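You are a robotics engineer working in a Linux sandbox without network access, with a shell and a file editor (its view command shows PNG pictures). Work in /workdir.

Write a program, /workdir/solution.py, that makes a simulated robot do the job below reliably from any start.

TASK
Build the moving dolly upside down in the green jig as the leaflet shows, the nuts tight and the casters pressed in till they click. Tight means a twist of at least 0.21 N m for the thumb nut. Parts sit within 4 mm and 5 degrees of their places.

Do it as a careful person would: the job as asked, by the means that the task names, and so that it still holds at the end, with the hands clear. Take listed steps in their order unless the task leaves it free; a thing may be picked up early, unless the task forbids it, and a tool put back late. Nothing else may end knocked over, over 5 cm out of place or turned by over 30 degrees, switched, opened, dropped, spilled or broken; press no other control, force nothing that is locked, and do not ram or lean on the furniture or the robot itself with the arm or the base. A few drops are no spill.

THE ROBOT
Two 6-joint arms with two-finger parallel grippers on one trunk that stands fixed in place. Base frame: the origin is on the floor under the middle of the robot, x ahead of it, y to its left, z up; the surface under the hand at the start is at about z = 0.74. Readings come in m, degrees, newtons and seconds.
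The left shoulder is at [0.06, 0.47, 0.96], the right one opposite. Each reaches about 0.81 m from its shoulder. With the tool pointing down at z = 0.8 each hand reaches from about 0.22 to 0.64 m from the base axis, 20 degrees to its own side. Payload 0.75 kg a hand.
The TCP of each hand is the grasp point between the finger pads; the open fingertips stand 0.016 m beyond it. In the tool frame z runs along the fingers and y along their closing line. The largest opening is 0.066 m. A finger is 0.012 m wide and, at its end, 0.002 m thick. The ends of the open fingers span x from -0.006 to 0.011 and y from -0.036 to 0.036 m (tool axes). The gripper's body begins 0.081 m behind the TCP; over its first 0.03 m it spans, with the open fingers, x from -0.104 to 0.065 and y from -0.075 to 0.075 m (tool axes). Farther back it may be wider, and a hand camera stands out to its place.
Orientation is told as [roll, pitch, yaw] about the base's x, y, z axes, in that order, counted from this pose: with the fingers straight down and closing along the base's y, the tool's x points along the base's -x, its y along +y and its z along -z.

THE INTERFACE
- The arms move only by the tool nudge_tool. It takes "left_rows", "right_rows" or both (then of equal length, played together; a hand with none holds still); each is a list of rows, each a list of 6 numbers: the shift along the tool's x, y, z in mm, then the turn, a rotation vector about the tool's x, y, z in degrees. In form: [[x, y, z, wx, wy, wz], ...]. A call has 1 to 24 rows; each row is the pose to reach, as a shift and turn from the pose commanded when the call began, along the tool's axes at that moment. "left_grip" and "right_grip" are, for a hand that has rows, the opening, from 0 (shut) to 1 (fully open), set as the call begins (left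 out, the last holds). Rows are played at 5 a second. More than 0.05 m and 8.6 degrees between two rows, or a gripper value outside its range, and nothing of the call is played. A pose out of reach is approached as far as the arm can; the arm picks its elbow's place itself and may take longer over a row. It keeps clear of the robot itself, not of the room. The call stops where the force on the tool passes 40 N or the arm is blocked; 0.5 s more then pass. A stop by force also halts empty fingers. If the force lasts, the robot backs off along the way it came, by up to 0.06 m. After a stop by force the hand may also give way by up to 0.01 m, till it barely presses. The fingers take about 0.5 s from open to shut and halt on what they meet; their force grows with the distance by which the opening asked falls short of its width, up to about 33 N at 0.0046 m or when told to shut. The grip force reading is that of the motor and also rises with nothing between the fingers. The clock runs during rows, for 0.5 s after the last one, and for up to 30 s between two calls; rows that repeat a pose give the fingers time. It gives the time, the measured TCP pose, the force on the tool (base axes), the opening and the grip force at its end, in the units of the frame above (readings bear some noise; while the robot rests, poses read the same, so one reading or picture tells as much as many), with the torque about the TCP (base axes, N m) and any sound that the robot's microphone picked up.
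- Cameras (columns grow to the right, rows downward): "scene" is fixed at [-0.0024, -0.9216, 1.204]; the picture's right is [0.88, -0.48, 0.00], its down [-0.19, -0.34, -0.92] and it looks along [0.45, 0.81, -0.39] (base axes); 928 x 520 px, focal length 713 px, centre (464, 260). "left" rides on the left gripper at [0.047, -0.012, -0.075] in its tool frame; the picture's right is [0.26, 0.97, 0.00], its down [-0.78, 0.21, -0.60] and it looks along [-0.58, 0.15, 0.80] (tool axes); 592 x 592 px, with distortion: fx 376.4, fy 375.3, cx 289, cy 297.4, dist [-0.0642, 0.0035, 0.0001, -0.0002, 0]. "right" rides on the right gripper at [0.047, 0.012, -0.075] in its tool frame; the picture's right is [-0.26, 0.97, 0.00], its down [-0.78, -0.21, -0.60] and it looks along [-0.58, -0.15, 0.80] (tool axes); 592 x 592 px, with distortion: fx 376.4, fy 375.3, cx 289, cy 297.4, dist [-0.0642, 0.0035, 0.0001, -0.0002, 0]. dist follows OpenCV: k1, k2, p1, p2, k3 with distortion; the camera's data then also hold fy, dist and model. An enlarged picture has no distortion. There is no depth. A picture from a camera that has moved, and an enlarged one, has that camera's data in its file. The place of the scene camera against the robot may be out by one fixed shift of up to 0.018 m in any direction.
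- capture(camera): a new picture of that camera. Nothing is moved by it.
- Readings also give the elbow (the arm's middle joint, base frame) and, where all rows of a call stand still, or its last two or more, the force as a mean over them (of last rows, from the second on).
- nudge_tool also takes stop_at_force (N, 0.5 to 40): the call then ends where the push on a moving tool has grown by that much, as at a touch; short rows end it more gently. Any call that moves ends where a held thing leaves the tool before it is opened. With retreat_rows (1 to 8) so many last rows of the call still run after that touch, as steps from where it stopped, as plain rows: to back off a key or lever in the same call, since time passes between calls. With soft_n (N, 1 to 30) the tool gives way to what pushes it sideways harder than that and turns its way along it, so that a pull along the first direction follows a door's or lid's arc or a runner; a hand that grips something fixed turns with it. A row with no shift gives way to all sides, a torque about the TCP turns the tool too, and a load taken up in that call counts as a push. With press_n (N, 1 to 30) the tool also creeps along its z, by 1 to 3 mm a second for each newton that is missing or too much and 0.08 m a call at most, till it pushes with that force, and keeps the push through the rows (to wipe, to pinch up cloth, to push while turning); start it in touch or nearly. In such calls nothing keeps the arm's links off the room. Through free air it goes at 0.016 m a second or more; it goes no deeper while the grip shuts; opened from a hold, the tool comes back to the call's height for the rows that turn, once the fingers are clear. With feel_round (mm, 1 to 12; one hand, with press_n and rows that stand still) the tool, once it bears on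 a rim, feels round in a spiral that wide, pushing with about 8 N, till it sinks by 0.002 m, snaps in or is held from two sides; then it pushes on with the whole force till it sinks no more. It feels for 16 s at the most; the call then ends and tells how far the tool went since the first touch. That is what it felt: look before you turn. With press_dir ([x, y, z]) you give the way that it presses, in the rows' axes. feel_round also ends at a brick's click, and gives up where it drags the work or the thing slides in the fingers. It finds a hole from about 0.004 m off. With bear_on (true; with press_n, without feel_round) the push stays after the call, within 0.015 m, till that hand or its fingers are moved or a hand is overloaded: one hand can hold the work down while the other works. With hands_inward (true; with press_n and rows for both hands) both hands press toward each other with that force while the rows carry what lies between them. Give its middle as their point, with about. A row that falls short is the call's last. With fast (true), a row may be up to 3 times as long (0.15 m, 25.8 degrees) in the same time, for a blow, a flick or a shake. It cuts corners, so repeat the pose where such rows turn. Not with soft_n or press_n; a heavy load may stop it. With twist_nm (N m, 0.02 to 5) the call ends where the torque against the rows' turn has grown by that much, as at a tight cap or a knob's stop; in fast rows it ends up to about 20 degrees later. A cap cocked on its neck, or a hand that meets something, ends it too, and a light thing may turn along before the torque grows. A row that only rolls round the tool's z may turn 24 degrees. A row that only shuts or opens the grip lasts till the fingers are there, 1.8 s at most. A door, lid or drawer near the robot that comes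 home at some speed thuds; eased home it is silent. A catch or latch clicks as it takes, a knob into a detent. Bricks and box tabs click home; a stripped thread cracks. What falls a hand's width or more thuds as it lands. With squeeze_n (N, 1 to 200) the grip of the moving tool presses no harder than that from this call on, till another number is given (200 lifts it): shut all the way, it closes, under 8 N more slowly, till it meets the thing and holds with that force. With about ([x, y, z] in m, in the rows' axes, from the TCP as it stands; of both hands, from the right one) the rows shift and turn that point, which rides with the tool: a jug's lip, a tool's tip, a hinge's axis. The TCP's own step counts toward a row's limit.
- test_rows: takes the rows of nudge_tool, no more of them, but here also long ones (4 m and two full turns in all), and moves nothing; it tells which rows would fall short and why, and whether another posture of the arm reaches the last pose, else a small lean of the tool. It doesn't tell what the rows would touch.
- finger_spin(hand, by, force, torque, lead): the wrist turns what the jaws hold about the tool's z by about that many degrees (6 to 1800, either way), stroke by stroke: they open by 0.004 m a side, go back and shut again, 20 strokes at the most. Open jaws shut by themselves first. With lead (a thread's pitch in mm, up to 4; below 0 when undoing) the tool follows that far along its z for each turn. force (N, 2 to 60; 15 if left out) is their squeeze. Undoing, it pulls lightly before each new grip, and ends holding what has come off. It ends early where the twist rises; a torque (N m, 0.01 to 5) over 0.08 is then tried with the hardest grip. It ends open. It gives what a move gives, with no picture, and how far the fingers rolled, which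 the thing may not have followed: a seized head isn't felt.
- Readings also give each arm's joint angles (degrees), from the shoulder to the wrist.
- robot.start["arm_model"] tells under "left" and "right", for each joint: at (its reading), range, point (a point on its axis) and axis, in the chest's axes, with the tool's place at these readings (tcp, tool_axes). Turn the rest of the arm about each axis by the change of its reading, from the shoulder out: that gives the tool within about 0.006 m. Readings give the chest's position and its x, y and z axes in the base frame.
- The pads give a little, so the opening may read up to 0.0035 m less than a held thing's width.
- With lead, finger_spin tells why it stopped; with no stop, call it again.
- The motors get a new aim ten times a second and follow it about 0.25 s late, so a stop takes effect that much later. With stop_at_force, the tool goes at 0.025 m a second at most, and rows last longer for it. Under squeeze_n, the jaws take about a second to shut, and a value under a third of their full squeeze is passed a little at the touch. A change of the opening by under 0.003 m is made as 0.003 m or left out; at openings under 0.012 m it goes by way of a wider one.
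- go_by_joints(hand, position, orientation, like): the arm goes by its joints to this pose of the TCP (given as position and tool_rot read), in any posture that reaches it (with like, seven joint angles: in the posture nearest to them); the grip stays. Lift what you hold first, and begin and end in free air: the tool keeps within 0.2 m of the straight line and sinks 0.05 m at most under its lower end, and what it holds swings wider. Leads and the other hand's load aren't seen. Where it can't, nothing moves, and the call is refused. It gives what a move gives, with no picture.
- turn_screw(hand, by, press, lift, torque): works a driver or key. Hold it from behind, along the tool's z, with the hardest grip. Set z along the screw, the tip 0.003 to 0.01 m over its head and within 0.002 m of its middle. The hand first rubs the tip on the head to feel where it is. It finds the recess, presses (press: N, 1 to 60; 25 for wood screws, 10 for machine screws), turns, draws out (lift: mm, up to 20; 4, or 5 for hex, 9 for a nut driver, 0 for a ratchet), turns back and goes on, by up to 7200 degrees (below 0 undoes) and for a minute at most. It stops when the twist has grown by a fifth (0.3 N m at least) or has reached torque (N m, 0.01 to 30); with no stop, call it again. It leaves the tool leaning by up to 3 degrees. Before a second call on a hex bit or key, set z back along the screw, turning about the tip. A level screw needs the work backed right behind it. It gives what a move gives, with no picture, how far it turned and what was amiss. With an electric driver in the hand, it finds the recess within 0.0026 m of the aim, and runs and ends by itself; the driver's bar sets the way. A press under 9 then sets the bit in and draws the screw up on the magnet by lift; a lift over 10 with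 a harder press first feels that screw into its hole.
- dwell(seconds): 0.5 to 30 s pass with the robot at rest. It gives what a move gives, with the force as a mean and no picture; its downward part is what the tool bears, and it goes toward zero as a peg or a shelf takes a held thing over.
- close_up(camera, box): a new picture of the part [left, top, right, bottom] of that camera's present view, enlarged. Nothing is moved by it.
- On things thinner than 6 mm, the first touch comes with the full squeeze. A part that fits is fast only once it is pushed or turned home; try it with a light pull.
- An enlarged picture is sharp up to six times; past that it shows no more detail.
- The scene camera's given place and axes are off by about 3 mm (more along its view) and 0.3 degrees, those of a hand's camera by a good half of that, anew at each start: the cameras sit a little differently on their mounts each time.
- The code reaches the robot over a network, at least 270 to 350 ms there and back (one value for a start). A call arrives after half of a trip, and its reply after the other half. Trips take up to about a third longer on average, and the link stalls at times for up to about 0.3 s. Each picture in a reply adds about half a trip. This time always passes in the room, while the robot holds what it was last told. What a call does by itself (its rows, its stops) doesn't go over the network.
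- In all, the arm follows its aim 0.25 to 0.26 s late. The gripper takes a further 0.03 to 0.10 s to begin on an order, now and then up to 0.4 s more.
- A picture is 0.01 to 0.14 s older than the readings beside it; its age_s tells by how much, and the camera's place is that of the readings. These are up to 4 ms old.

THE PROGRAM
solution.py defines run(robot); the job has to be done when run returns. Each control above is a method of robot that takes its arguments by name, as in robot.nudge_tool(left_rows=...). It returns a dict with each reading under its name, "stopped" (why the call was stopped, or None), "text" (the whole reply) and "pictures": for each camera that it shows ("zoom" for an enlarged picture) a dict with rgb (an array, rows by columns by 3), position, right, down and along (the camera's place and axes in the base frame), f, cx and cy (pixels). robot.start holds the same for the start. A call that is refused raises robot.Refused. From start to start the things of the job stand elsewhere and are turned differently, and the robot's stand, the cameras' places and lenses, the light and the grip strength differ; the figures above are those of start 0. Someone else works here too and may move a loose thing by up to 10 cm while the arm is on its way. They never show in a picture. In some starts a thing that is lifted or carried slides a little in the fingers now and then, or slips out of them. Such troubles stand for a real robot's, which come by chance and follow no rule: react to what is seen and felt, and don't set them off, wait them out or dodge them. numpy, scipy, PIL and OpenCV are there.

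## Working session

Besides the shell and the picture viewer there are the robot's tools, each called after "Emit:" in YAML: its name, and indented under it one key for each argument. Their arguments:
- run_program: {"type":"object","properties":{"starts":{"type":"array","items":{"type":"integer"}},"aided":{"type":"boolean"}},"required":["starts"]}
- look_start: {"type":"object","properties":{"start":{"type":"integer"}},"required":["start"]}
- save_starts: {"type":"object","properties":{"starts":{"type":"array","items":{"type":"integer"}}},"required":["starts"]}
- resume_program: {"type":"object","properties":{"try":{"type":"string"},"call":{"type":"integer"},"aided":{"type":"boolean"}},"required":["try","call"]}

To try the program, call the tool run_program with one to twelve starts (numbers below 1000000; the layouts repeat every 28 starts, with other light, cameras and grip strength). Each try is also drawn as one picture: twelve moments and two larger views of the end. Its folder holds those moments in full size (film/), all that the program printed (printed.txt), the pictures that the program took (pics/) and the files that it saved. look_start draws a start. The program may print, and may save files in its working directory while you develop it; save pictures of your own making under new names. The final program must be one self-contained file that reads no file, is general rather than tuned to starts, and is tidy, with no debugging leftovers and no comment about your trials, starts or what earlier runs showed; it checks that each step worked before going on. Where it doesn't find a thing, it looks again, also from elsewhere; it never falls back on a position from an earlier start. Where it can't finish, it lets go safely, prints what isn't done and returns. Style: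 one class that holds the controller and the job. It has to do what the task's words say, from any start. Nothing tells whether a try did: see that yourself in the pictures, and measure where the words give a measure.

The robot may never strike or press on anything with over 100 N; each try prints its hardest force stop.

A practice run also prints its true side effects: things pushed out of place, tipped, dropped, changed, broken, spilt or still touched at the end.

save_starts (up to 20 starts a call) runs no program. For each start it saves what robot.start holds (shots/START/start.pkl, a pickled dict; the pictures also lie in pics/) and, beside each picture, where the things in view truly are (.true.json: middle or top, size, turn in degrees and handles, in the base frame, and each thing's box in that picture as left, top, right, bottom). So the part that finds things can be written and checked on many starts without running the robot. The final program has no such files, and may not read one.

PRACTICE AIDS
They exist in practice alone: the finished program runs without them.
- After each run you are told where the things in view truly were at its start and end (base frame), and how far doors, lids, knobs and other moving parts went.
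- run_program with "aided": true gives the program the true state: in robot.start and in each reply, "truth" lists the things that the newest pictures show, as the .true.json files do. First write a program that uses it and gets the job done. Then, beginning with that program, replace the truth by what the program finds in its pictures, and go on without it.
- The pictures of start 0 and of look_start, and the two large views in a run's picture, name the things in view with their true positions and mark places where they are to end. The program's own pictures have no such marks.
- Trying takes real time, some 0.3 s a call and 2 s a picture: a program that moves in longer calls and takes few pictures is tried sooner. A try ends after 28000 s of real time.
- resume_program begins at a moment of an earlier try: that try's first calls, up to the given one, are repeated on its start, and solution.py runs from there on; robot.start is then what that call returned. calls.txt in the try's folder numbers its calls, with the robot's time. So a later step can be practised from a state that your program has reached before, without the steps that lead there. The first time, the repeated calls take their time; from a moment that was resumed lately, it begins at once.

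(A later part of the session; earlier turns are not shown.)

```bash
cd /workdir; sed -n 471,930p dev/src/e_class.py
```

```text
        inner = cv2.erode(np.uint8(self.table), np.ones((13, 13), np.uint8)) > 0
        rests = rests_of(thing.kind)
        for _ in range(5000):
            frame = shifted(rests[self.dice.integers(len(rests))], self.dice.uniform([-160, -420, 0], [180, 400, 0]))
            if len(frames) < count and inner[cell_of(carry(frame, thing.form.corners))].all():
                level = resting_height(room, thing.form, frame)
                if level is not None and (level < 1 or level > 30):
                    frames.append(shifted(frame, level * Z))
        return np.array(frames).reshape(-1, 4, 4)

    def sockets(self):
        return [spot(board.frame, [x, 0, BOARD]) for board in self.all("board") if board.home is not None for x in (-SOCKET_Y, SOCKET_Y)]

    def mouths(self):
        """The holes that take a caster: those of the rack and, once the nuts are on, the sockets."""
        places = [spot(rack.frame, [x, 0, RACK_TOP]) for rack in self.all("rack") for x in RACK_HOLES]
        return places + self.sockets() * (sum(nut.home is not None for nut in self.all("nut")) == COUNTS["nut"])

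    def holes(self, thing):
        """Poses from which a thing, if it is a caster, can drop into a free hole."""
        frames = (pose(np.reshape(self.mouths(), (-1, 1, 3)) + DROP * Z) @ SYMMETRY["washer"]).reshape(-1, 4, 4)
        body = thing.form.hull[thing.form.hull[:, 2] >= 0]
        return frames[(thing.kind == "caster") & (clearance(self.room(thing), carry(frames, body)).min(1) > 6)]

    def jaw_gap(self, thing, tool, width):
        """The opening that leaves as much room outside the fingers as inside."""
        openings = np.minimum(width + np.array([5, 7, 10, 14, 30 if thing.kind == "caster" else 14]), 66)
        outside = hand_gap(self.room(thing), np.tile(tool, (len(openings), 1, 1)), openings)
        return openings[np.argmax(np.minimum((openings - width) / 2, outside + 1 + (outside > 3.5) * 15))]

    @staticmethod
    def way_out(thing, tool):
        """The direction in which open fingers leave a thing, and how far they have to go."""
        if thing.form.size > 100:
            return unit(Z - tool[2, 1] * tool[:3, 1]), 14
        up = -tool[:3, 2] if thing.kind == "caster" else unit(Z - tool[2, 1] * tool[:3, 1])
        return up, ((carry(thing.frame, thing.form.corners) - spot(tool, TIP)) @ up).max()

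    def pick(self, arm, thing, grip, width):
        """Takes a thing, lifts it and measures how it sits in the fingers."""
        self.use(arm)
        tool = thing.frame @ grip
        up, low = self.way_out(thing, tool)
        heights = low + np.arange(10, 110, 5)
        hovers = shifted(tool, heights[:, None] * up)
        cost = np.abs(heights - low - 25) / 10 + strain(joints_for(arm, hovers)) / 3 + 3 * np.maximum(8 - self.gaps(arm, hovers, 66), 0)
        high = heights[cost.argmin()]
        self.go(arm, joints_for(arm, shifted(tool, high * up)), 66)
        found = self.refit(thing, [self.look(arm)], loose(2, 1.5, 3, 3) if thing.kind == "caster" else loose(2, 0.5, 0.7, 2))
        if found.quality < 0.42:
            raise Trouble(f"the {thing.kind} is not where it was")
        thing.frame = found.frame
        tool = thing.frame @ grip
        opening = self.jaw_gap(thing, tool, width)
        way = self.ramp(arm, tool, spot(tool, TIP), opening, up)
        self.follow(arm, way(np.linspace(high, low + 6, 5)[1:]), grip=opening)
        self.follow(arm, way(np.linspace(low + 6, 7, 4 + int(low / 12))[1:]))
        self.follow(arm, way([4, 1.5, 0]))
        self.grip(arm, 0)
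        self.note("closed", self.opening(arm), self.reading[arm.name + "_gripper_force"], step_to(tool, self.tool(arm)))
        arm.held, arm.inside, arm.width = thing, inverse(self.tool(arm)) @ thing.frame, width
        if not self.holding(arm):
            arm.held = None
            self.grip(arm, opening)
            self.glide(arm, shifted(tool, high * up))
            raise Trouble(f"the fingers missed the {thing.kind}")
        self.glide(arm, shifted(tool, 30 * (Z if thing.kind == "caster" else up)), 5)
        self.check_hold(arm)

    def grip(self, arm, opening, **options):
        self.send(arm, [arm.sent] * 2, opening, **options)

    def holding(self, arm):
        return arm.width - 6 < self.opening(arm) < arm.width + 5

    def check_hold(self, arm):
        """Measures how the held thing sits in the fingers. Returns the view."""
        thing = arm.held
        view = self.look(arm)
        tool = view.frame @ arm.fingers
        thing.frame = tool @ arm.inside
        found = refine(thing, [view], loose(2, 2, 3, 3), reaches=(14, 9, 5, 3), slack=0)
        self.note("held", thing.kind, self.opening(arm), found.quality, found.count, found.frame, step_to(found.frame, thing.frame))
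        if not self.holding(arm) or found.quality < 0.35:
            arm.held = None
            raise Trouble(f"the {thing.kind} has slipped")
        thing.frame, arm.inside = found.frame, inverse(tool) @ found.frame
        return view

    def bring(self, arm, goals, height):
        """Carries the held thing to some height above the easiest of its goals. Returns that goal."""
        frames = (goals[:, None] @ SYMMETRY[arm.held.kind]).reshape(-1, 4, 4)
        cost = efforts(arm, self.room(), frames, inverse(arm.inside)[None], np.array([arm.width]), lenient=True)[:, 0]
        cost += 0.05 * np.abs(joints_for(arm, frames @ inverse(arm.inside)) - self.joints(arm)).max(1)
        self.note("bring", cost.min(), frames[cost.argmin()])
        if not np.isfinite(cost.min()):
            raise Trouble(f"the {arm.held.kind} cannot be brought to its place in this grip")
        goal = frames[cost.argmin()]
        self.go(arm, joints_for(arm, shifted(goal, height * Z) @ inverse(arm.inside)))
        return goal

    def let_go(self, arm):
        """Opens the fingers and lifts them clear."""
        thing, tool = arm.held, self.tool(arm)
        thing.frame, arm.held = tool @ arm.inside, None
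        self.grip(arm, self.jaw_gap(thing, tool, arm.width))
        up, low = self.way_out(thing, tool)
        self.glide(arm, shifted(tool, (low + 25) * up))

    def set_down(self, arm, goals):
        """Lays the held thing down, or stands it in a hole, and sees how it has come to rest."""
        thing = arm.held
        goal = self.bring(arm, goals, 32)
        view = self.check_hold(arm)
        if thing.kind == "caster" and goal[2, 2] > 0.9:
            goal = self.offset(view, goal[:3, 3]) @ goal
            self.lower_in(arm, goal, STEM - DROP)
            self.glide(arm, goal @ inverse(arm.inside), 2)
            goal = shifted(goal, -DROP * Z)
        else:
            way = self.ramp(arm, goal @ inverse(arm.inside), goal[:3, 3], arm.width)
            self.follow(arm, way([26, 20, 14, 8]))
            self.play(arm, way([5, 2, 0, -2]))
        self.let_go(arm)
        thing.frame = goal
        found = self.near(thing, [self.look(arm)])
        thing.frame, thing.score = found.frame if found.score > SURE else goal, found.score

    def fetch(self, thing, goals, fitting=True):
        """Gets a thing into a hand that can take it to one of the goals, by way of stops if need be."""
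        for toll in (5, 7, 9, 12, 20, 40):
            if thing.score < SURE:
                self.relocate(thing)
            arm, grip, width, ends = self.choose(thing, goals, fitting, toll)
            self.note("fetch", thing.kind, arm.name, grip, width, ends[0])
            self.pick(arm, thing, grip, width)
            if ends is goals:
                return arm
            self.set_down(arm, ends)
        raise Trouble(f"the {thing.kind} does not get within reach")

    def stow(self, thing):
        """Puts a loose thing somewhere else, a caster in the rack."""
        for places in (self.holes(thing), self.parking(thing, 30)):
            places = places[(norm(places[:, :2, 3] - thing.frame[:2, 3], axis=1) > 70) & (places[:, 2, 3] < 33)]
            if len(places):
                return self.set_down(self.fetch(thing, places, fitting=False), places)
        raise Trouble(f"there is no room for the {thing.kind}")

    def make_room(self, thing, seat):
        """Clears away what lies on a thing, at its seat or, for a bar, in the jig."""
        for other in self.loose_things():
            if other is not thing and any(touching(other, frame[:3, 3], thing.form.size + 160) for frame in (thing.frame, seat)):
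                room = relief([other])
                on_it = clearance(room, carry(thing.frame, thing.form.points) + 3 * Z).min() < 0
                at_seat = clearance(room, carry(seat, thing.form.points)).min() < 6
                in_jig = thing.form.size > 100 > other.form.size and (np.abs(other.frame[:2, 3]) < JIG.corners[:, :2].max(0)).all()
                if on_it or at_seat or in_jig:
                    self.note("clear", other.kind, on_it, at_seat, in_jig)
                    self.persist(self.stow, other)

    def offset(self, view, point, *without):
        """The small move by which a view shows the jig and what is built in it displaced, near a point."""
        built = [thing for thing in self.visible(*without) if thing.home is not None and touching(thing, point, 130)]
        near = [thing for thing in self.visible() if not any(thing is other for other in built) and touching(thing, point, 200)]
        found = fit(joined(built), np.eye(4), [view], pivoted(loose(0.8, 0.4, 0.15, 0.2), point), near, reaches=(7, 4, 3), slack=0)
        self.note("offset", found.quality, found.count, step_to(found.frame @ pose(point), pose(point)))
        return found.frame if found.quality > 0.45 and found.count > 40 else np.eye(4)

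    def height_over(self, arm, goal):
        """How far the highest end of the held thing is above its goal."""
        self.check_hold(arm)
        ends = np.outer([-1, 1], X) * min(arm.held.form.size - 20, 100) * (arm.held.form.size > 100)
        self.note("over", step_to(arm.held.frame, goal))
        return (carry(arm.held.frame, ends) - carry(goal, ends))[:, 2].max()

    def lower_in(self, arm, goal, depth):
        """Lowers the held thing until it has passed the mouth of its guides, some depth above its goal."""
        entry = shifted(goal, depth * Z)
        for attempt, (x, y) in enumerate(SEARCH):
            way = self.ramp(arm, entry @ inverse(arm.inside), entry[:3, 3], arm.width)
            aside = np.array([x, y, 0, 0, 0, 0])
            self.follow(arm, way([6, 14, 17, 14, 11] if attempt else [22, 18, 14, 11], aside))
            self.follow(arm, way([9, 7, 5], aside), 0.6)
            self.play(arm, way([3, 1, -1, -3, -5], aside))
            if self.height_over(arm, goal) < depth - 2.5:
                return
        raise Trouble(f"the {arm.held.kind} does not go in")

    def work_down(self, arm, goal):
        """Brings the held thing down its guides to its goal, rocking it where it catches."""
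        self.glide(arm, shifted(goal, -1.5 * Z) @ inverse(arm.inside), 4)
        for radius in (2, 3.5, 5, 5, 7, 0):
            height = self.height_over(arm, goal)
            if height < 2.5:
                return
            tool, angle = shifted(goal, (height - 1) * Z) @ inverse(arm.inside), np.arange(18) * 0.7 + radius
            path = joints_for(arm, shifted(tool, radius * np.c_[np.cos(angle), np.sin(angle), 0 * angle]))
            self.play(arm, path + pushing(arm, path[0], -2 * Z, tool[:3, 3]))
            self.glide(arm, shifted(goal, max(height - 8, -1.5) * Z) @ inverse(arm.inside), 4)
            if step_to(self.tool(arm) @ arm.inside, goal)[2] < height - 5:
                self.glide(arm, shifted(goal, -1.5 * Z) @ inverse(arm.inside), 4)
        raise Trouble(f"the {arm.held.kind} does not go down")

    def withdraw(self, arm):
        """Gets a hand clear after trouble, with what it holds set down."""
        if arm.held and not self.holding(arm):
            arm.held.frame, arm.held = self.tool(arm) @ arm.inside, None
        if arm.held:
            self.glide(arm, shifted(self.tool(arm), 45 * Z), 5)
            self.check_hold(arm)
            self.set_down(arm, np.r_[self.holes(arm.held), self.parking(arm.held, 100)])
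        elif spot(self.tool(arm), TIP)[2] < 130:
            self.grip(arm, min(self.opening(arm) + 10, 66))
            exits = shifted(self.tool(arm), 60 * unit(np.outer([0.2, 1, 3, 9], Z) - self.tool(arm)[:3, 2]))
            free = np.isfinite(strain(joints_for(arm, exits))) * np.minimum(self.gaps(arm, exits, 66), 8)
            self.glide(arm, exits[free.argmax()])

    def persist(self, step, thing, *arguments, patience=7):
        """Does a step with a thing; after trouble, finds that thing again and starts over."""
        last = None
        for _ in range(patience):
            try:
                if isinstance(last, Stuck) and patience > 3:
                    others = [other for other in self.loose_things() if other is not thing]
                    gaps = [norm(carry(thing.frame, thing.form.hull) - other.frame[:3, 3], axis=1).min() for other in others]
                    if min(gaps, default=np.inf) < 110:
                        self.persist(self.stow, others[np.argmin(gaps)], patience=3)
                if last:
                    for arm in self.arms:
                        self.withdraw(arm)
                    if thing.home is not None:
                        thing.frame = thing.home
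                        return None
                    self.relocate(thing)
                return step(thing, *arguments)
            except Trouble as trouble:
                self.note("TROUBLE", trouble)
                last = trouble
        raise last

    def lay(self, thing, seat, depth, fall=0):
        """Lays a thing into guides whose mouth is some depth above its seat; it may slide down the last bit."""
        goal, depth = shifted(seat, fall * Z), depth - fall
        arm = self.fetch(thing, goal[None])
        goal = self.bring(arm, goal[None], depth + 24)
        seen = self.offset(self.check_hold(arm), goal[:3, 3]) @ goal
        self.lower_in(arm, seen, depth)
        self.work_down(arm, seen)
        self.let_go(arm)
        thing.frame = shifted(thing.frame, -fall * Z)
        self.confirm(arm, thing, shifted(goal, -fall * Z))

    def confirm(self, arm, thing, seat):
        """Checks that a thing sits in its seat, and counts it as built."""
        view = self.look(arm)
        found = self.refit(thing, [view], loose(2, 1, 1, 1))
        thing.frame = found.frame
        thing.frame = inverse(self.offset(view, seat[:3, 3])) @ found.frame
        miss = step_to(thing.frame, seat)
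        self.note("laid", thing.kind, miss)
        disc = thing.kind in ("washer", "nut")
        if found.quality < 0.42 or norm(miss[:3]) > 3.5 or norm(miss[3:6 - disc]) > rad(2 if thing.form.size > 100 else 5):
            raise Trouble(f"the {thing.kind} does not lie in its place")
        thing.home, thing.frame = seat, moved(seat, miss * [1, 1, 0, 0, 0, 1])

    # ------------------------------------------------------------ nuts

    def sweep(self, arm, nut, inside):
        """The headings through which a hand can turn a nut clockwise without letting go."""
        headings = -rad(np.arange(0, 720, 4))
        tools = pose(np.r_[nut.frame[:2, 3], SEATED], about(Z, headings[:90])) @ inverse(inside)
        good = strain(joints_for(arm, tools)) < 8
        good[good] = hand_gap(self.room(nut), tools[good], 42) > 1
        runs = np.split(np.arange(180), np.flatnonzero(~np.tile(good, 2)))
        return headings[max(runs, key=len)[1:]][:80]

    def stroke(self, arm, centre, headings, grip, **options):
        """Sets the fingers, then turns the hand about a stud, following the thread."""
        upright = arm.inside[2, 2] < -0.99
        count = int(abs(headings[-1] - headings[0]) / rad(21 if upright else 7.5)) + 2
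        headings = np.linspace(headings[0], headings[-1], count)[1:]
        sink = PITCH * np.minimum(headings - headings[0], 0) / (2 * np.pi)
        path = joints_for(arm, pose(centre + sink[:, None] * Z, about(Z, headings)) @ inverse(arm.inside))
        options.setdefault("lead", 0.5 if upright else 0.8)
        reply = self.play(arm, path, grip, pause=2 * (grip is not None), fast=upright and count > 2, **options)
        if grip:
            arm.trim = arm.trim + 0.5 * (path[-1] - self.joints(arm))
        return reply

    def nut_on(self, arm, nut, stud):
        """Where the arm's camera shows the middle of a nut on its stud, and how high it sits."""
        view = self.look(arm)
        nut.frame = pose(nut.frame[:3, 3], about(Z, np.arctan2(nut.frame[1, 0], nut.frame[0, 0])))
        found = self.refit(nut, [view], loose(1.5, 1.5, 0.7, 8))
        nut.frame, offset = found.frame, self.offset(view, stud)
        place = spot(inverse(offset), found.frame[:3, 3])
        self.note("NUT", place, "in tool", inverse(self.tool(arm)) @ found.frame)
        if found.quality < 0.35 or norm(place[:2] - stud[:2]) > 4:
            raise Trouble("the nut is not on its stud")
        height = np.clip(place[2], SEATED, stud[2] + NUT - NOSE)
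        return spot(offset, np.r_[stud[:2], height]), height

    def tighten(self, arm, centre, headings):
        """Turns a seated nut in small steps until the twist is high or the fingers ride over its corners."""
        self.grip(arm, 0)
        least, lean = self.opening(arm), -arm.inside[2, 2]
        for heading in np.arange(headings[0], headings[-1] + rad(5), -rad(5))[:20]:
            reply = self.stroke(arm, centre, [heading, heading - rad(5)], None)
            twist = -self.tool(arm)[:3, 2] @ reply[arm.name + "_ft_torque"]
            least = min(least, self.opening(arm))
            self.note("step", twist, self.opening(arm))
            if twist > 0.15 + 0.35 * lean or (self.opening(arm) > least + 1.1 and twist > 0.15 + 0.15 * lean):
                return True
        return False

    def screw_on(self, nut, seat):
        """Sets a nut on the plain nose of a stud, runs it down and tightens it."""
        stud = np.r_[seat[:2, 3], JIG_TOP + STUD]
        if norm(nut.frame[:2, 3] - stud[:2]) > 4 or nut.frame[2, 2] < 0.9 and nut.frame[2, 2] > -0.9:
            arm = self.fetch(nut, pose([stud + (NUT - NOSE) * Z]))
            goal = self.bring(arm, pose([stud + (NUT - NOSE) * Z]), NOSE + 24)
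            seen = self.offset(self.check_hold(arm), stud) @ goal
            self.lower_in(arm, seen, NOSE)
            self.let_go(arm)
            nut.frame = goal
        holds = [(arm, inverse(pose(np.zeros(3), leaning(lean)) @ pose([-1.5 * bool(lean), 0, -12.5])), abs(lean) / 5)
                 for arm in self.arms for lean in range(-45, 46, 5)]
        arm, inside, _ = max(holds, key=lambda hold: len(self.sweep(hold[0], nut, hold[1])) - hold[2] + 3 * (hold[0] is self.right))
        headings, arm.inside = self.sweep(arm, nut, inside), inside
        self.note("sweep", arm.name, inside, np.degrees(headings[[0, -1]]))
        if len(headings) < 12:
            raise Stuck("no arm can turn the nut")
        self.use(arm)
        self.go(arm, joints_for(arm, pose(nut.frame[:3, 3] + 28 * Z, about(Z, headings[0])) @ inverse(inside)), 42)
        centre, height = self.nut_on(arm, nut, stud)
        way = self.ramp(arm, pose(centre, about(Z, headings[0])) @ inverse(inside), centre, 42)
        self.follow(arm, way([22, 16, 10]))
        self.follow(arm, way([6, 3, 0]))
        seated = tight = False
        for _ in range(int(rad(4500) / (headings[0] - headings[-1])) + 3):
            if seated:
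                seated, tight = False, self.tighten(arm, centre, headings)
            elif height > stud[2] + NUT - NOSE - 1:
                seated = self.stroke(arm, centre - 2 * Z, headings, 0, lead=0.8, twist_nm=0.3)["stopped"]
            else:
                seated = self.stroke(arm, centre, headings, 0, twist_nm=0.3)["stopped"]
            if tight:
                break
            now = self.tool(arm) @ inside
            reached = headings[np.cos(headings - np.arctan2(now[1, 0], now[0, 0])).argmax()]
            nut.frame = shifted(nut.frame, (max(height - PITCH * (headings[0] - reached) / (2 * np.pi), SEATED) - height) * Z)
            self.stroke(arm, centre, [reached, headings[0]], 42)
            centre, height = self.nut_on(arm, nut, stud)
        self.grip(arm, 42)
        self.glide(arm, shifted(self.tool(arm), 30 * Z))
        if not tight or self.nut_on(arm, nut, stud)[1] > SEATED + 3.5:
            raise Trouble("the nut does not run down tight")
        nut.home, nut.frame = seat, pose(seat[:3, 3], nut.frame[:3, :3])

    # ------------------------------------------------------------ casters

    def press_in(self, caster, seat):
        """Stands a caster in its socket and pushes it straight down, harder and harder, until it clicks."""
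        arm = self.fetch(caster, seat[None])
        self.bring(arm, seat[None], STEM + 24)
        seen = self.offset(self.check_hold(arm), seat[:3, 3]) @ seat
        self.lower_in(arm, seen, STEM)
        self.glide(arm, seen @ inverse(arm.inside), 3)
        self.height_over(arm, seen)
        posture = joints_for(arm, seen @ inverse(arm.inside))
        for force in range(4, 37, 3):
            reply = self.play(arm, [posture + pushing(arm, posture, -force * Z, seen[:3, 3])])
            self.note("press", force, reply[arm.name + "_ft_force"], step_to(self.tool(arm) @ arm.inside, seen))
            if "snap" in reply["text"] or "click" in reply["text"]:
                caster.home = seat
            if caster.home is not None or norm(reply[arm.name + "_ft_force"]) > 34:
                break
        self.play(arm, [posture + pushing(arm, posture, -share * force * Z, seen[:3, 3]) for share in (0.7, 0.4, 0.2, 0)])
        self.let_go(arm)
        caster.frame = seen
        if caster.home is None:
            raise Trouble("the caster does not click in")
        self.confirm(arm, caster, seat)

    # ------------------------------------------------------------ the job

    def mount(self, kind, seat, step, *arguments):
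        """Builds in one part, unless its seat is taken."""
        if not any(thing.home is not None and norm(thing.home[:3, 3] - seat[:3, 3]) < 10 for thing in self.all(kind)):
            thing = self.spare(kind, seat)
            self.make_room(thing, seat)
            self.persist(step, thing, seat, *arguments)
            self.note("DONE", kind)

    def studs(self, height):
        """Seats on the studs, the one hardest to reach first."""
        places = [spot(rail.frame, [x, 0, 0]) for rail in self.all("rail") for x in (-PITCH_X, PITCH_X)]
        return [pose([x, y, height]) for x, y, _ in sorted(places, key=lambda place: -place[0] - 2 * place[1])]

    def lay_bars(self):
        for kind, y in (("rail", -RAIL_Y), ("slat", 0), ("rail", RAIL_Y)):
            self.mount(kind, pose([0, y, JIG_TOP]), self.lay, 7.7)
        for x in (PITCH_X, -PITCH_X):
            self.mount("board", pose([x, 0, JIG_TOP + BAR], about(Z, np.pi / 2)), self.lay, STUD - BAR)

    def lay_washers(self):
        for seat in self.studs(SEATED - NUT - 1):
            self.mount("washer", seat, self.lay, JIG_TOP + STUD - seat[2, 3] + 1, 6)

    def screw_nuts(self):
        for seat in self.studs(SEATED):
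            self.mount("nut", seat, self.screw_on)

    def press_casters(self):
        for place in sorted(self.sockets(), key=lambda place: -place[0] - 2 * place[1]):
            self.mount("caster", pose(place, about(Z, -np.pi / 2)), self.press_in)

    def inspect(self):
        """Looks over the dolly from its four corners and checks that its parts are in their places."""
        views = []
        for x, y in ((1, 1), (-1, 1), (1, -1), (-1, -1)):
            arm = self.left if y > 0 else self.right
            self.use(arm)
            views.append(self.view_of(arm, [PITCH_X * x, RAIL_Y * y, 40], 220, [0.3, -0.4 * y, -1]))
            views[-1].frame = inverse(self.offset(views[-1], [PITCH_X * x, RAIL_Y * y, 0])) @ views[-1].frame
        for thing in self.visible():
            if thing.kind in ("board", "nut", "caster") and thing.home is not None:
                found = self.refit(thing, best_views(views, thing.form, thing.frame, 2) or views, loose(3, 2, 2, 4))
                self.note("final", thing.kind, found.quality, step_to(found.frame, thing.home))
                if found.quality > SURE and norm(step_to(found.frame, thing.home)[:3]) > 4:
                    raise Trouble(f"a {thing.kind} is out of its place")

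    def build(self):
        """Does the leaflet's steps in their order and leaves the hands clear."""
        steps = {"finding the parts": self.survey, "the rails, the slat and the boards": self.lay_bars,
                 "the washers": self.lay_washers, "the nuts": self.screw_nuts, "the casters": self.press_casters,
                 "the last check": self.inspect}
        try:
            for name, step in list(steps.items()):
                step()
                del steps[name]
        except Trouble as trouble:
            print(f"Stopped because {trouble}. Not done: {'; '.join(steps)}.")
        for arm in self.arms:
            for step in (self.withdraw, self.withdraw, self.park):
                try:
                    step(arm)
                except Trouble as trouble:
                    print(f"While clearing the hands: {trouble}.")


def run(robot):
    Builder(robot).build()
```

```bash
cd /workdir; cat dev/harness.py dev/sol_full.py dev/dry.py dev/ed.py dev/mk.py dev/sm dev/lg; ls ck | wc -l; ls runs | tail -15
```

```text
import os
os.environ.setdefault('OPENBLAS_NUM_THREADS','1')
import sys,pickle,time,traceback
import job
from job import *
np.set_printoptions(precision=2,suppress=True,linewidth=200)
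def fmt(w):
    if isinstance(w,(float,np.floating)): return '%.2f'%w
    if isinstance(w,np.ndarray):
        if w.shape==(4,4): return '<%.1f %.1f %.1f | %.1f %.1f %.1f>'%(*w[:3,3],*Rotation.from_matrix(w[:3,:3]).as_euler('xyz',degrees=True))
        if w.shape==(6,): return '[%.1f %.1f %.1f | %.2f %.2f %.2f]'%(*w[:3],*np.degrees(w[3:]))
    return str(w)
class Timeout(Exception): pass
class Dev(Builder):
    limit=2700
    def __init__(s,robot):
        s.f=open('log.txt','w',buffering=1); s.n=0; s.t0=time.process_time(); s.calls=[]
        super().__init__(robot)
    def note(s,*w): print('%4d %6.1f c%.0f'%(s.n,s.reading['t'],time.process_time()-s.t0),*[fmt(x) for x in w],file=s.f)
    def call(s,control,**k):
        if s.reading['t']>s.limit: raise Timeout()
        r=super().call(control,**k); s.n+=1
        s.calls.append((s.n,control,k,{a:b for a,b in r.items() if a!='pictures'}))
        for l in r.get('text','').split('\n'):
            if control!='capture' and not l.startswith(('t:','left_','right_','chest','left joints','right joints','stops so far')) and l.strip(): s.note('  >>',control,l[:300])
        return r
    def send(s,arm,commands,grip=None,**k):
        r=super().send(arm,commands,grip,**k); s.moves=getattr(s,'moves',[]); s.moves.append((s.n,arm.name,np.array(commands),s.joints(arm))); return r
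    def look(s,arm):
        v=super().look(arm); v.n=s.n
        pickle.dump(dict(jpg=cv2.imencode('.png',v.rgb)[1],joints=v.joints,opening=v.opening,arm=v.arm,frame=v.frame,focal=v.focal,fingers=arm.fingers,table=v.table),open('v%04d.pkl'%s.n,'wb'))
        return v
    def mark(s,label):
        st={k:v for k,v in vars(s).items() if k not in('robot','f','calls','rooms','reading','t0')}
        os.makedirs('/workdir/ck',exist_ok=True)
        pickle.dump(st,open('/workdir/ck/%s.pkl'%s.key(s.reading),'wb')); s.note('MARK',label,'call',s.n); print('MARK',label,s.n) if s.loud else 0
    loud=False
    @staticmethod
    def key(r): return '%.1f_%.2f_%.2f'%(r['t'],r['left_position'][0],r['right_position'][1])
    @classmethod
    def open(c,robot):
        import glob
        if robot.start['t']<1: return c(robot),False
        s=c.__new__(c); s.robot=robot; s.reading=robot.start; s.f=open('log.txt','w',buffering=1); s.t0=time.process_time(); s.calls=[]; s.rooms=[]
        def d(f):
            t,a,b=map(float,os.path.basename(f)[:-4].split('_')); return abs(t-robot.start['t'])+300*abs(a-robot.start['left_position'][0])+300*abs(b-robot.start['right_position'][1])
        f=min(glob.glob('/workdir/ck/*.pkl'),key=d); vars(s).update(pickle.load(open(f,'rb'))); s.note('resumed',f,d(f))
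        for t in s.things:
            if t.kind in FORMS: t.form=FORMS[t.kind]
        return s,True
    def dump(s):
        pickle.dump(s.calls,open('calls.pkl','wb')); pickle.dump(s.arms,open('arms.pkl','wb')); pickle.dump(getattr(s,'moves',[]),open('moves.pkl','wb'))
def load_view(f,arm=None):
    d=pickle.load(open(f,'rb')); rgb=cv2.imdecode(d['jpg'],1)
    if not hasattr(load_view,'out'):
        load_view.out=develop(pickle.load(open('/workdir/shots/0/start.pkl','rb'))['pictures']['right']).outside
    v=SimpleNamespace(rgb=rgb,tone=np.uint8(cv2.GaussianBlur(15.7*np.sqrt(rgb.astype(np.float32)+8),(0,0),0.6)),focal=d['focal'],lens=np.array([[d['focal'],0,320],[0,d['focal'],320],[0,0,1]]),outside=load_view.out,backdrop=False,odds={},frame=d['frame'],joints=d['joints'],opening=d['opening'],arm=d['arm'],n=int(f[-8:-4]))
    a=arm or SimpleNamespace(fingers=d['fingers'])
    bodies=[part(side,v.opening) for part in (finger_blade,finger_root) for side in (-1,1)]
    v.blind=v.outside|silhouette(seen_from(v,inverse(a.fingers)),[b.corners for b in bodies],4)
    if arm: v.frame=camera_frame(arm,v.joints)
    v.table=d.get('table',table_colour(v))
    if v.table is None: v.table=np.log([135,115,100])
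    return v
def overlay(v,items,scale=1,crop=None,blind=True):
    im=v.rgb.copy()
    if blind: im[v.blind]=im[v.blind]//2+np.uint8([0,0,60])
    x0=y0=0
    if crop is not None:
        x0,y0,w=[int(c) for c in crop]; im=cv2.warpAffine(im,np.float32([[1,0,-x0],[0,1,-y0]]),(w,w))
    im=cv2.resize(im,None,fx=scale,fy=scale,interpolation=cv2.INTER_CUBIC if scale>=1 else cv2.INTER_AREA)
    for k,(form,frame) in enumerate(items):
        for p in outline(v,form,frame,step=max(1.5,4/scale)).pixels:
            cv2.circle(im,tuple(int(x) for x in((p-[x0,y0]+.5)*scale-.5)*16),10,(255,0,255) if k%2==0 else (0,255,255),-1,cv2.LINE_AA,4)
    if hasattr(v,'n'): cv2.putText(im,str(v.n),(3,14),0,.45,(255,255,0))
    return im
def sheet(ims,cols,out='/workdir/m.png'):
    h=max(i.shape[0] for i in ims); w=max(i.shape[1] for i in ims); S=np.zeros((h*((len(ims)+cols-1)//cols),w*min(cols,len(ims)),3),np.uint8)
    for k,i in enumerate(ims): S[k//cols*h:k//cols*h+i.shape[0],k%cols*w:k%cols*w+i.shape[1]]=i if i.ndim==3 else i[...,None]
    cv2.imwrite(out,S[...,::-1])
def sharp(form,frame,v,others=(),sig=1.0):
    o=outline(v,form,frame,others,2.5); off,w=nearby_edges(v,o,4)
    return np.array([(w*np.exp(-off**2/2/sig**2)).max(1,initial=0).sum(),len(off)])
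def tune(make,par,views,frames,keys,spread,steps=(1,.5,.25),others=None,priors=None):
    par=dict(par); others=others or [()]*len(views); priors=priors or list(frames)
    for st in steps:
        form=make(**par); frames=[fit(form,T,[v],spread,o,prior=P,reaches=(5,3),slack=0).frame for v,T,o,P in zip(views,frames,others,priors)]
        for k in keys:
            def sc(x):
                form=make(**{**par,k:x}); s=sum(sharp(form,T,v,o,max(1,st*1.5)) for v,T,o in zip(views,frames,others)); return s[0]/s[1]**.7
            xs=par[k]+st*np.array([0,-1,1,-2,2]); S=[sc(x) for x in xs]; par[k]=round(float(xs[np.argmax(S)]),2)
        print(par,round(max(S),3),flush=True)
    return par,frames
def tune2(make,par,groups,keys,spread,reaches=(8,6,4,3,3),slack=.5):
    """groups: list of [frame, prior, views, others]; make returns list of parts"""
    par=dict(par); P=len(keys)
    def pts(par): return np.vstack([p.corners if p.planes is not None else p.edges[:,:3] for p in make(**par)])
    for reach in reaches:
        form=shape(make(**par),10); C=pts(par); dC=np.stack([(pts({**par,k:par[k]+.01})-C)/.01 for k in keys],-1)
        E=form.edges; ia=norm(E[:,None,:3]-C,axis=2).argmin(1); ib=norm(E[:,None,3:6]-C,axis=2).argmin(1)
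        H=np.eye(P)*1.0; g=np.zeros(P); Q=[]
        for G in groups:
            f=fit(form,G[0],G[2],spread,G[3],prior=G[1],reaches=(reach,),slack=slack); G[0]=T=f.frame; Q.append(f.quality)
            n=P+6+2*len(G[2]); h=np.zeros((n,n)); b=np.zeros(n); h[P:P+6,P:P+6]=4*inverse(spread); b[P:P+6]=h[P:P+6,P:P+6]@step_to(G[1],T)
            for k,v in enumerate(G[2]):
                h[P+6+2*k:P+8+2*k,P+6+2*k:P+8+2*k]=np.eye(2)*4/(slack*v.focal/norm(v.frame[:3,3]-T[:3,3])+1e-3)**2
                o=outline(v,form,T,G[3],2.5)
                if len(o.points)<5: continue
                off,w=nearby_edges(v,o,reach+2); w=w*np.exp(-.5*(off/(reach/2.2))**2); W=w.sum(1); r=(w*off).sum(1)/(W+1e-9); W=W/(W+.15)
                run=E[:,3:6]-E[:,:3]; s=np.clip(((o.points[:,None]-E[:,:3])*run).sum(2)/(run*run).sum(1),0,1); e=norm(E[:,:3]+s[...,None]*run-o.points[:,None],axis=2).argmin(1); s=s[np.arange(len(e)),e][:,None,None]
                wd=carry(T,o.points); rate=((project(v,wd+.01*np.eye(3)[:,None])-o.pixels)*o.across).sum(2).T*100
                J=np.zeros((len(e),n)); J[:,:P]=np.einsum('ni,nip->np',rate@T[:3,:3],(1-s)*dC[ia[e]]+s*dC[ib[e]]); J[:,P:P+6]=np.c_[rate,np.cross(wd-T[:3,3],rate)]; J[:,P+6+2*k:P+8+2*k]=o.across
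                h+=J.T@(J*W[:,None]); b+=J.T@(W*r)
            S=h[:P,P:]@inverse(h[P:,P:]); H+=h[:P,:P]-S@h[P:,:P]; g+=b[:P]-S@b[P:]
        d=np.linalg.solve(H,g)*1.3
        for k,x in zip(keys,d): par[k]=round(float(par[k]+x),2)
    print({k:par[k] for k in keys},'q',np.round(Q,2),flush=True)
    return par
def run_views(run):
    arms={x.name:x for x in pickle.load(open(f'/workdir/runs/{run}/arms.pkl','rb'))}
    import glob
    return [load_view(f,arms[pickle.load(open(f,'rb'))['arm']]) for f in sorted(glob.glob(f'/workdir/runs/{run}/v*.pkl'))]
def truth(n,off=(445,-77,740)):
    import json,glob
    seen={}
    for f in glob.glob(f'/workdir/shots/{n%28}/pics/*.true.json'):
        for t in json.load(open(f))['things']: seen[tuple(t['centre'])]=SimpleNamespace(name=t['name'],p=np.array(t['centre'])*1000-off,yaw=t['yaw'],tilt=t['tilt'])
    return list(seen.values())
def near_views(V,p,dmax=330,r=0):
    return [v for v in V if norm(v.frame[:3,3]-p)<dmax and (p-v.frame[:3,3])@v.frame[:3,2]>30 and (np.abs(project(v,p)-320)<290+r).all() and (r or not lookup(v.blind,project(v,p)))]
def crop(v,p,size,items,px=280,blind=False):
    w=size*v.focal/((p-v.frame[:3,3])@v.frame[:3,2]); c=project(v,p); w=max(int(w),8); return overlay(v,items,px/w,(c[0]-w/2,c[1]-w/2,w),blind)
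class Dry(Builder):
    """planning-only dry run from a checkpoint"""
    loud=True
    @classmethod
    def at(c,t):
        import glob
        f=min(glob.glob('/workdir/ck/*.pkl'),key=lambda f:abs(float(os.path.basename(f).split('_')[0])-t))
        b=c.__new__(c); vars(b).update(pickle.load(open(f,'rb'))); b.rooms=[]; b.clock=0; b.reading={'right_gripper_force':0,'left_gripper_force':0,'t':0}
        for a in b.arms: a.q=a.aim; a.open=66
        for t in b.things:
            if t.kind in FORMS: t.form=FORMS[t.kind]
        if not b.all('pedestal'): b.add('pedestal', pose(b.right.shoulder + b.right.errors[:3]), shape([block(220, 2000, -300, -35)], 200))
        return b
    def note(s,*w):
        if s.loud and w[0] not in('follow','closed','over','held','press','bring'): print('  %.0f c%.0f'%(s.clock,time.process_time()),*map(fmt,w))
    def mark(s,l): s.note('MARK',l)
    def dump(s): pass
    def joints(s,arm): return arm.q
    def opening(s,arm): return arm.width if arm.held else arm.open
    def anchor(s,arm): pass
    def send(s,arm,commands,grip=None,**k):
        arm.q=arm.aim; s.clock+=0.2*len(commands)+1
        if grip is not None: arm.open=grip
        return {'stopped':None,'text':'snap','right_ft_force':[0],'left_ft_force':[0]}
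    def look(s,arm): s.clock+=.6; return SimpleNamespace(frame=camera_frame(arm,arm.q),focal=376,blind=np.zeros((640,640),bool))
    def refit(s,thing,views,spread,reaches=0): return SimpleNamespace(frame=thing.frame,quality=.8,count=100)
    def offset(s,*a): return np.eye(4)
    def relocate(s,thing): thing.score=.8
    def check_hold(s,arm): arm.held.frame=s.tool(arm)@arm.inside; return s.look(arm)
    def near(s,t,views): return SimpleNamespace(frame=t.frame,score=.8)
    def confirm(s,arm,thing,seat): thing.home=thing.frame=seat
    def locate(s,kind,last=None): return SimpleNamespace(frame=pose([94.5-60*3*(len(s.all(kind))%2),-414.4,16.5]) if kind=='washer' else pose([150,-150,FORMS[kind].corners[:,2].max()]),score=.8)
    def nut_on(s,arm,nut,stud): return np.r_[stud[:2],nut.frame[2,3]],nut.frame[2,3]
    def tighten(s,*a): return True
    def stroke(s,arm,centre,*a,**k): r=super().stroke(arm,centre,*a,**k); r['stopped']=centre[2]<60.6; return r
import sys; sys.path.insert(0,'/workdir/dev')
from harness import *
def run(robot):
    b,resumed=Dev.open(robot)
    def marked(name):
        f=getattr(type(b),name)
        def g(s):
            if name=='survey' and resumed: return
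            f(s); s.mark(name)
        setattr(type(b),name,g)
    for n in 'survey lay_bars lay_washers screw_nuts press_casters'.split(): marked(n)
    try: b.build()
    except Timeout: print('dev timeout')
    except Exception: traceback.print_exc(file=b.f) if hasattr(b,'f') else traceback.print_exc(); print('exception')
    finally: b.dump()
import sys; sys.path.insert(0,'/workdir/dev'); sys.path.insert(0,'/workdir')
import harness,solution
b=harness.Dry.at(float(sys.argv[1])); harness.Dev.open=classmethod(lambda c,r:(b,True)); solution.run(None)
import resource; print("Maximum res",resource.getrusage(0).ru_maxrss/1000)
class Ed:
    def __init__(s,f): s.p='/workdir/dev/src/'+f; s.s=open(s.p).read()
    def rep(s,a,b,n=1):
        assert s.s.count(a)==n,(a,s.s.count(a)); s.s=s.s.replace(a,b); return s
    def between(s,a,b,new):
        i=s.s.index(a); j=s.s.index(b,i) if b else len(s.s); s.s=s.s[:i]+new+s.s[j:]; return s
    def save(s):
        open(s.p,'w').write(s.s); import subprocess; subprocess.run(['python3','/workdir/dev/mk.py'])
import glob
open('/workdir/dev/job.py','w').write(''.join(open(f).read() for f in sorted(glob.glob('/workdir/dev/src/[a-z]_*.py'))))
#!/bin/bash
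# sm RUNNO : one-line-per-event summary
for d in /workdir/runs/$1_start*; do echo "== $(basename $d)"; grep -E 'TROUBLE|DONE|MARK|Error|clear|heard' $d/log.txt | sed -E 's/^ *([0-9]+) +([0-9]+)\.[0-9] c[0-9]+ +/\1|\2 /; s/>> [a-z_]+ heard: /~/; s/TROUBLE /!/; s/ call [0-9]+//; s/DONE /+/; s/(was stopped: ).*hand\): /\1/; s/the //g' | cut -c1-70 | awk -v ORS='; ' '{ if ($2 ~ /^\+/ || $2 ~ /^~/) print $2; else print }'; echo; done
#!/bin/bash
# lg RUN [pattern]
grep -E "${2:-.}" /workdir/runs/$1/log.txt | sed -E 's/^ *([0-9]+) +([0-9]+)\.[0-9] c[0-9]+/\1 \2s/' | cut -c1-${W:-150}
61
027_start1
028_start1
029_start1
030_start1
031_start1
032_start0
032_start1
032_start10
032_start11
032_start2
032_start3
032_start5
032_start6
032_start7
032_start8
```

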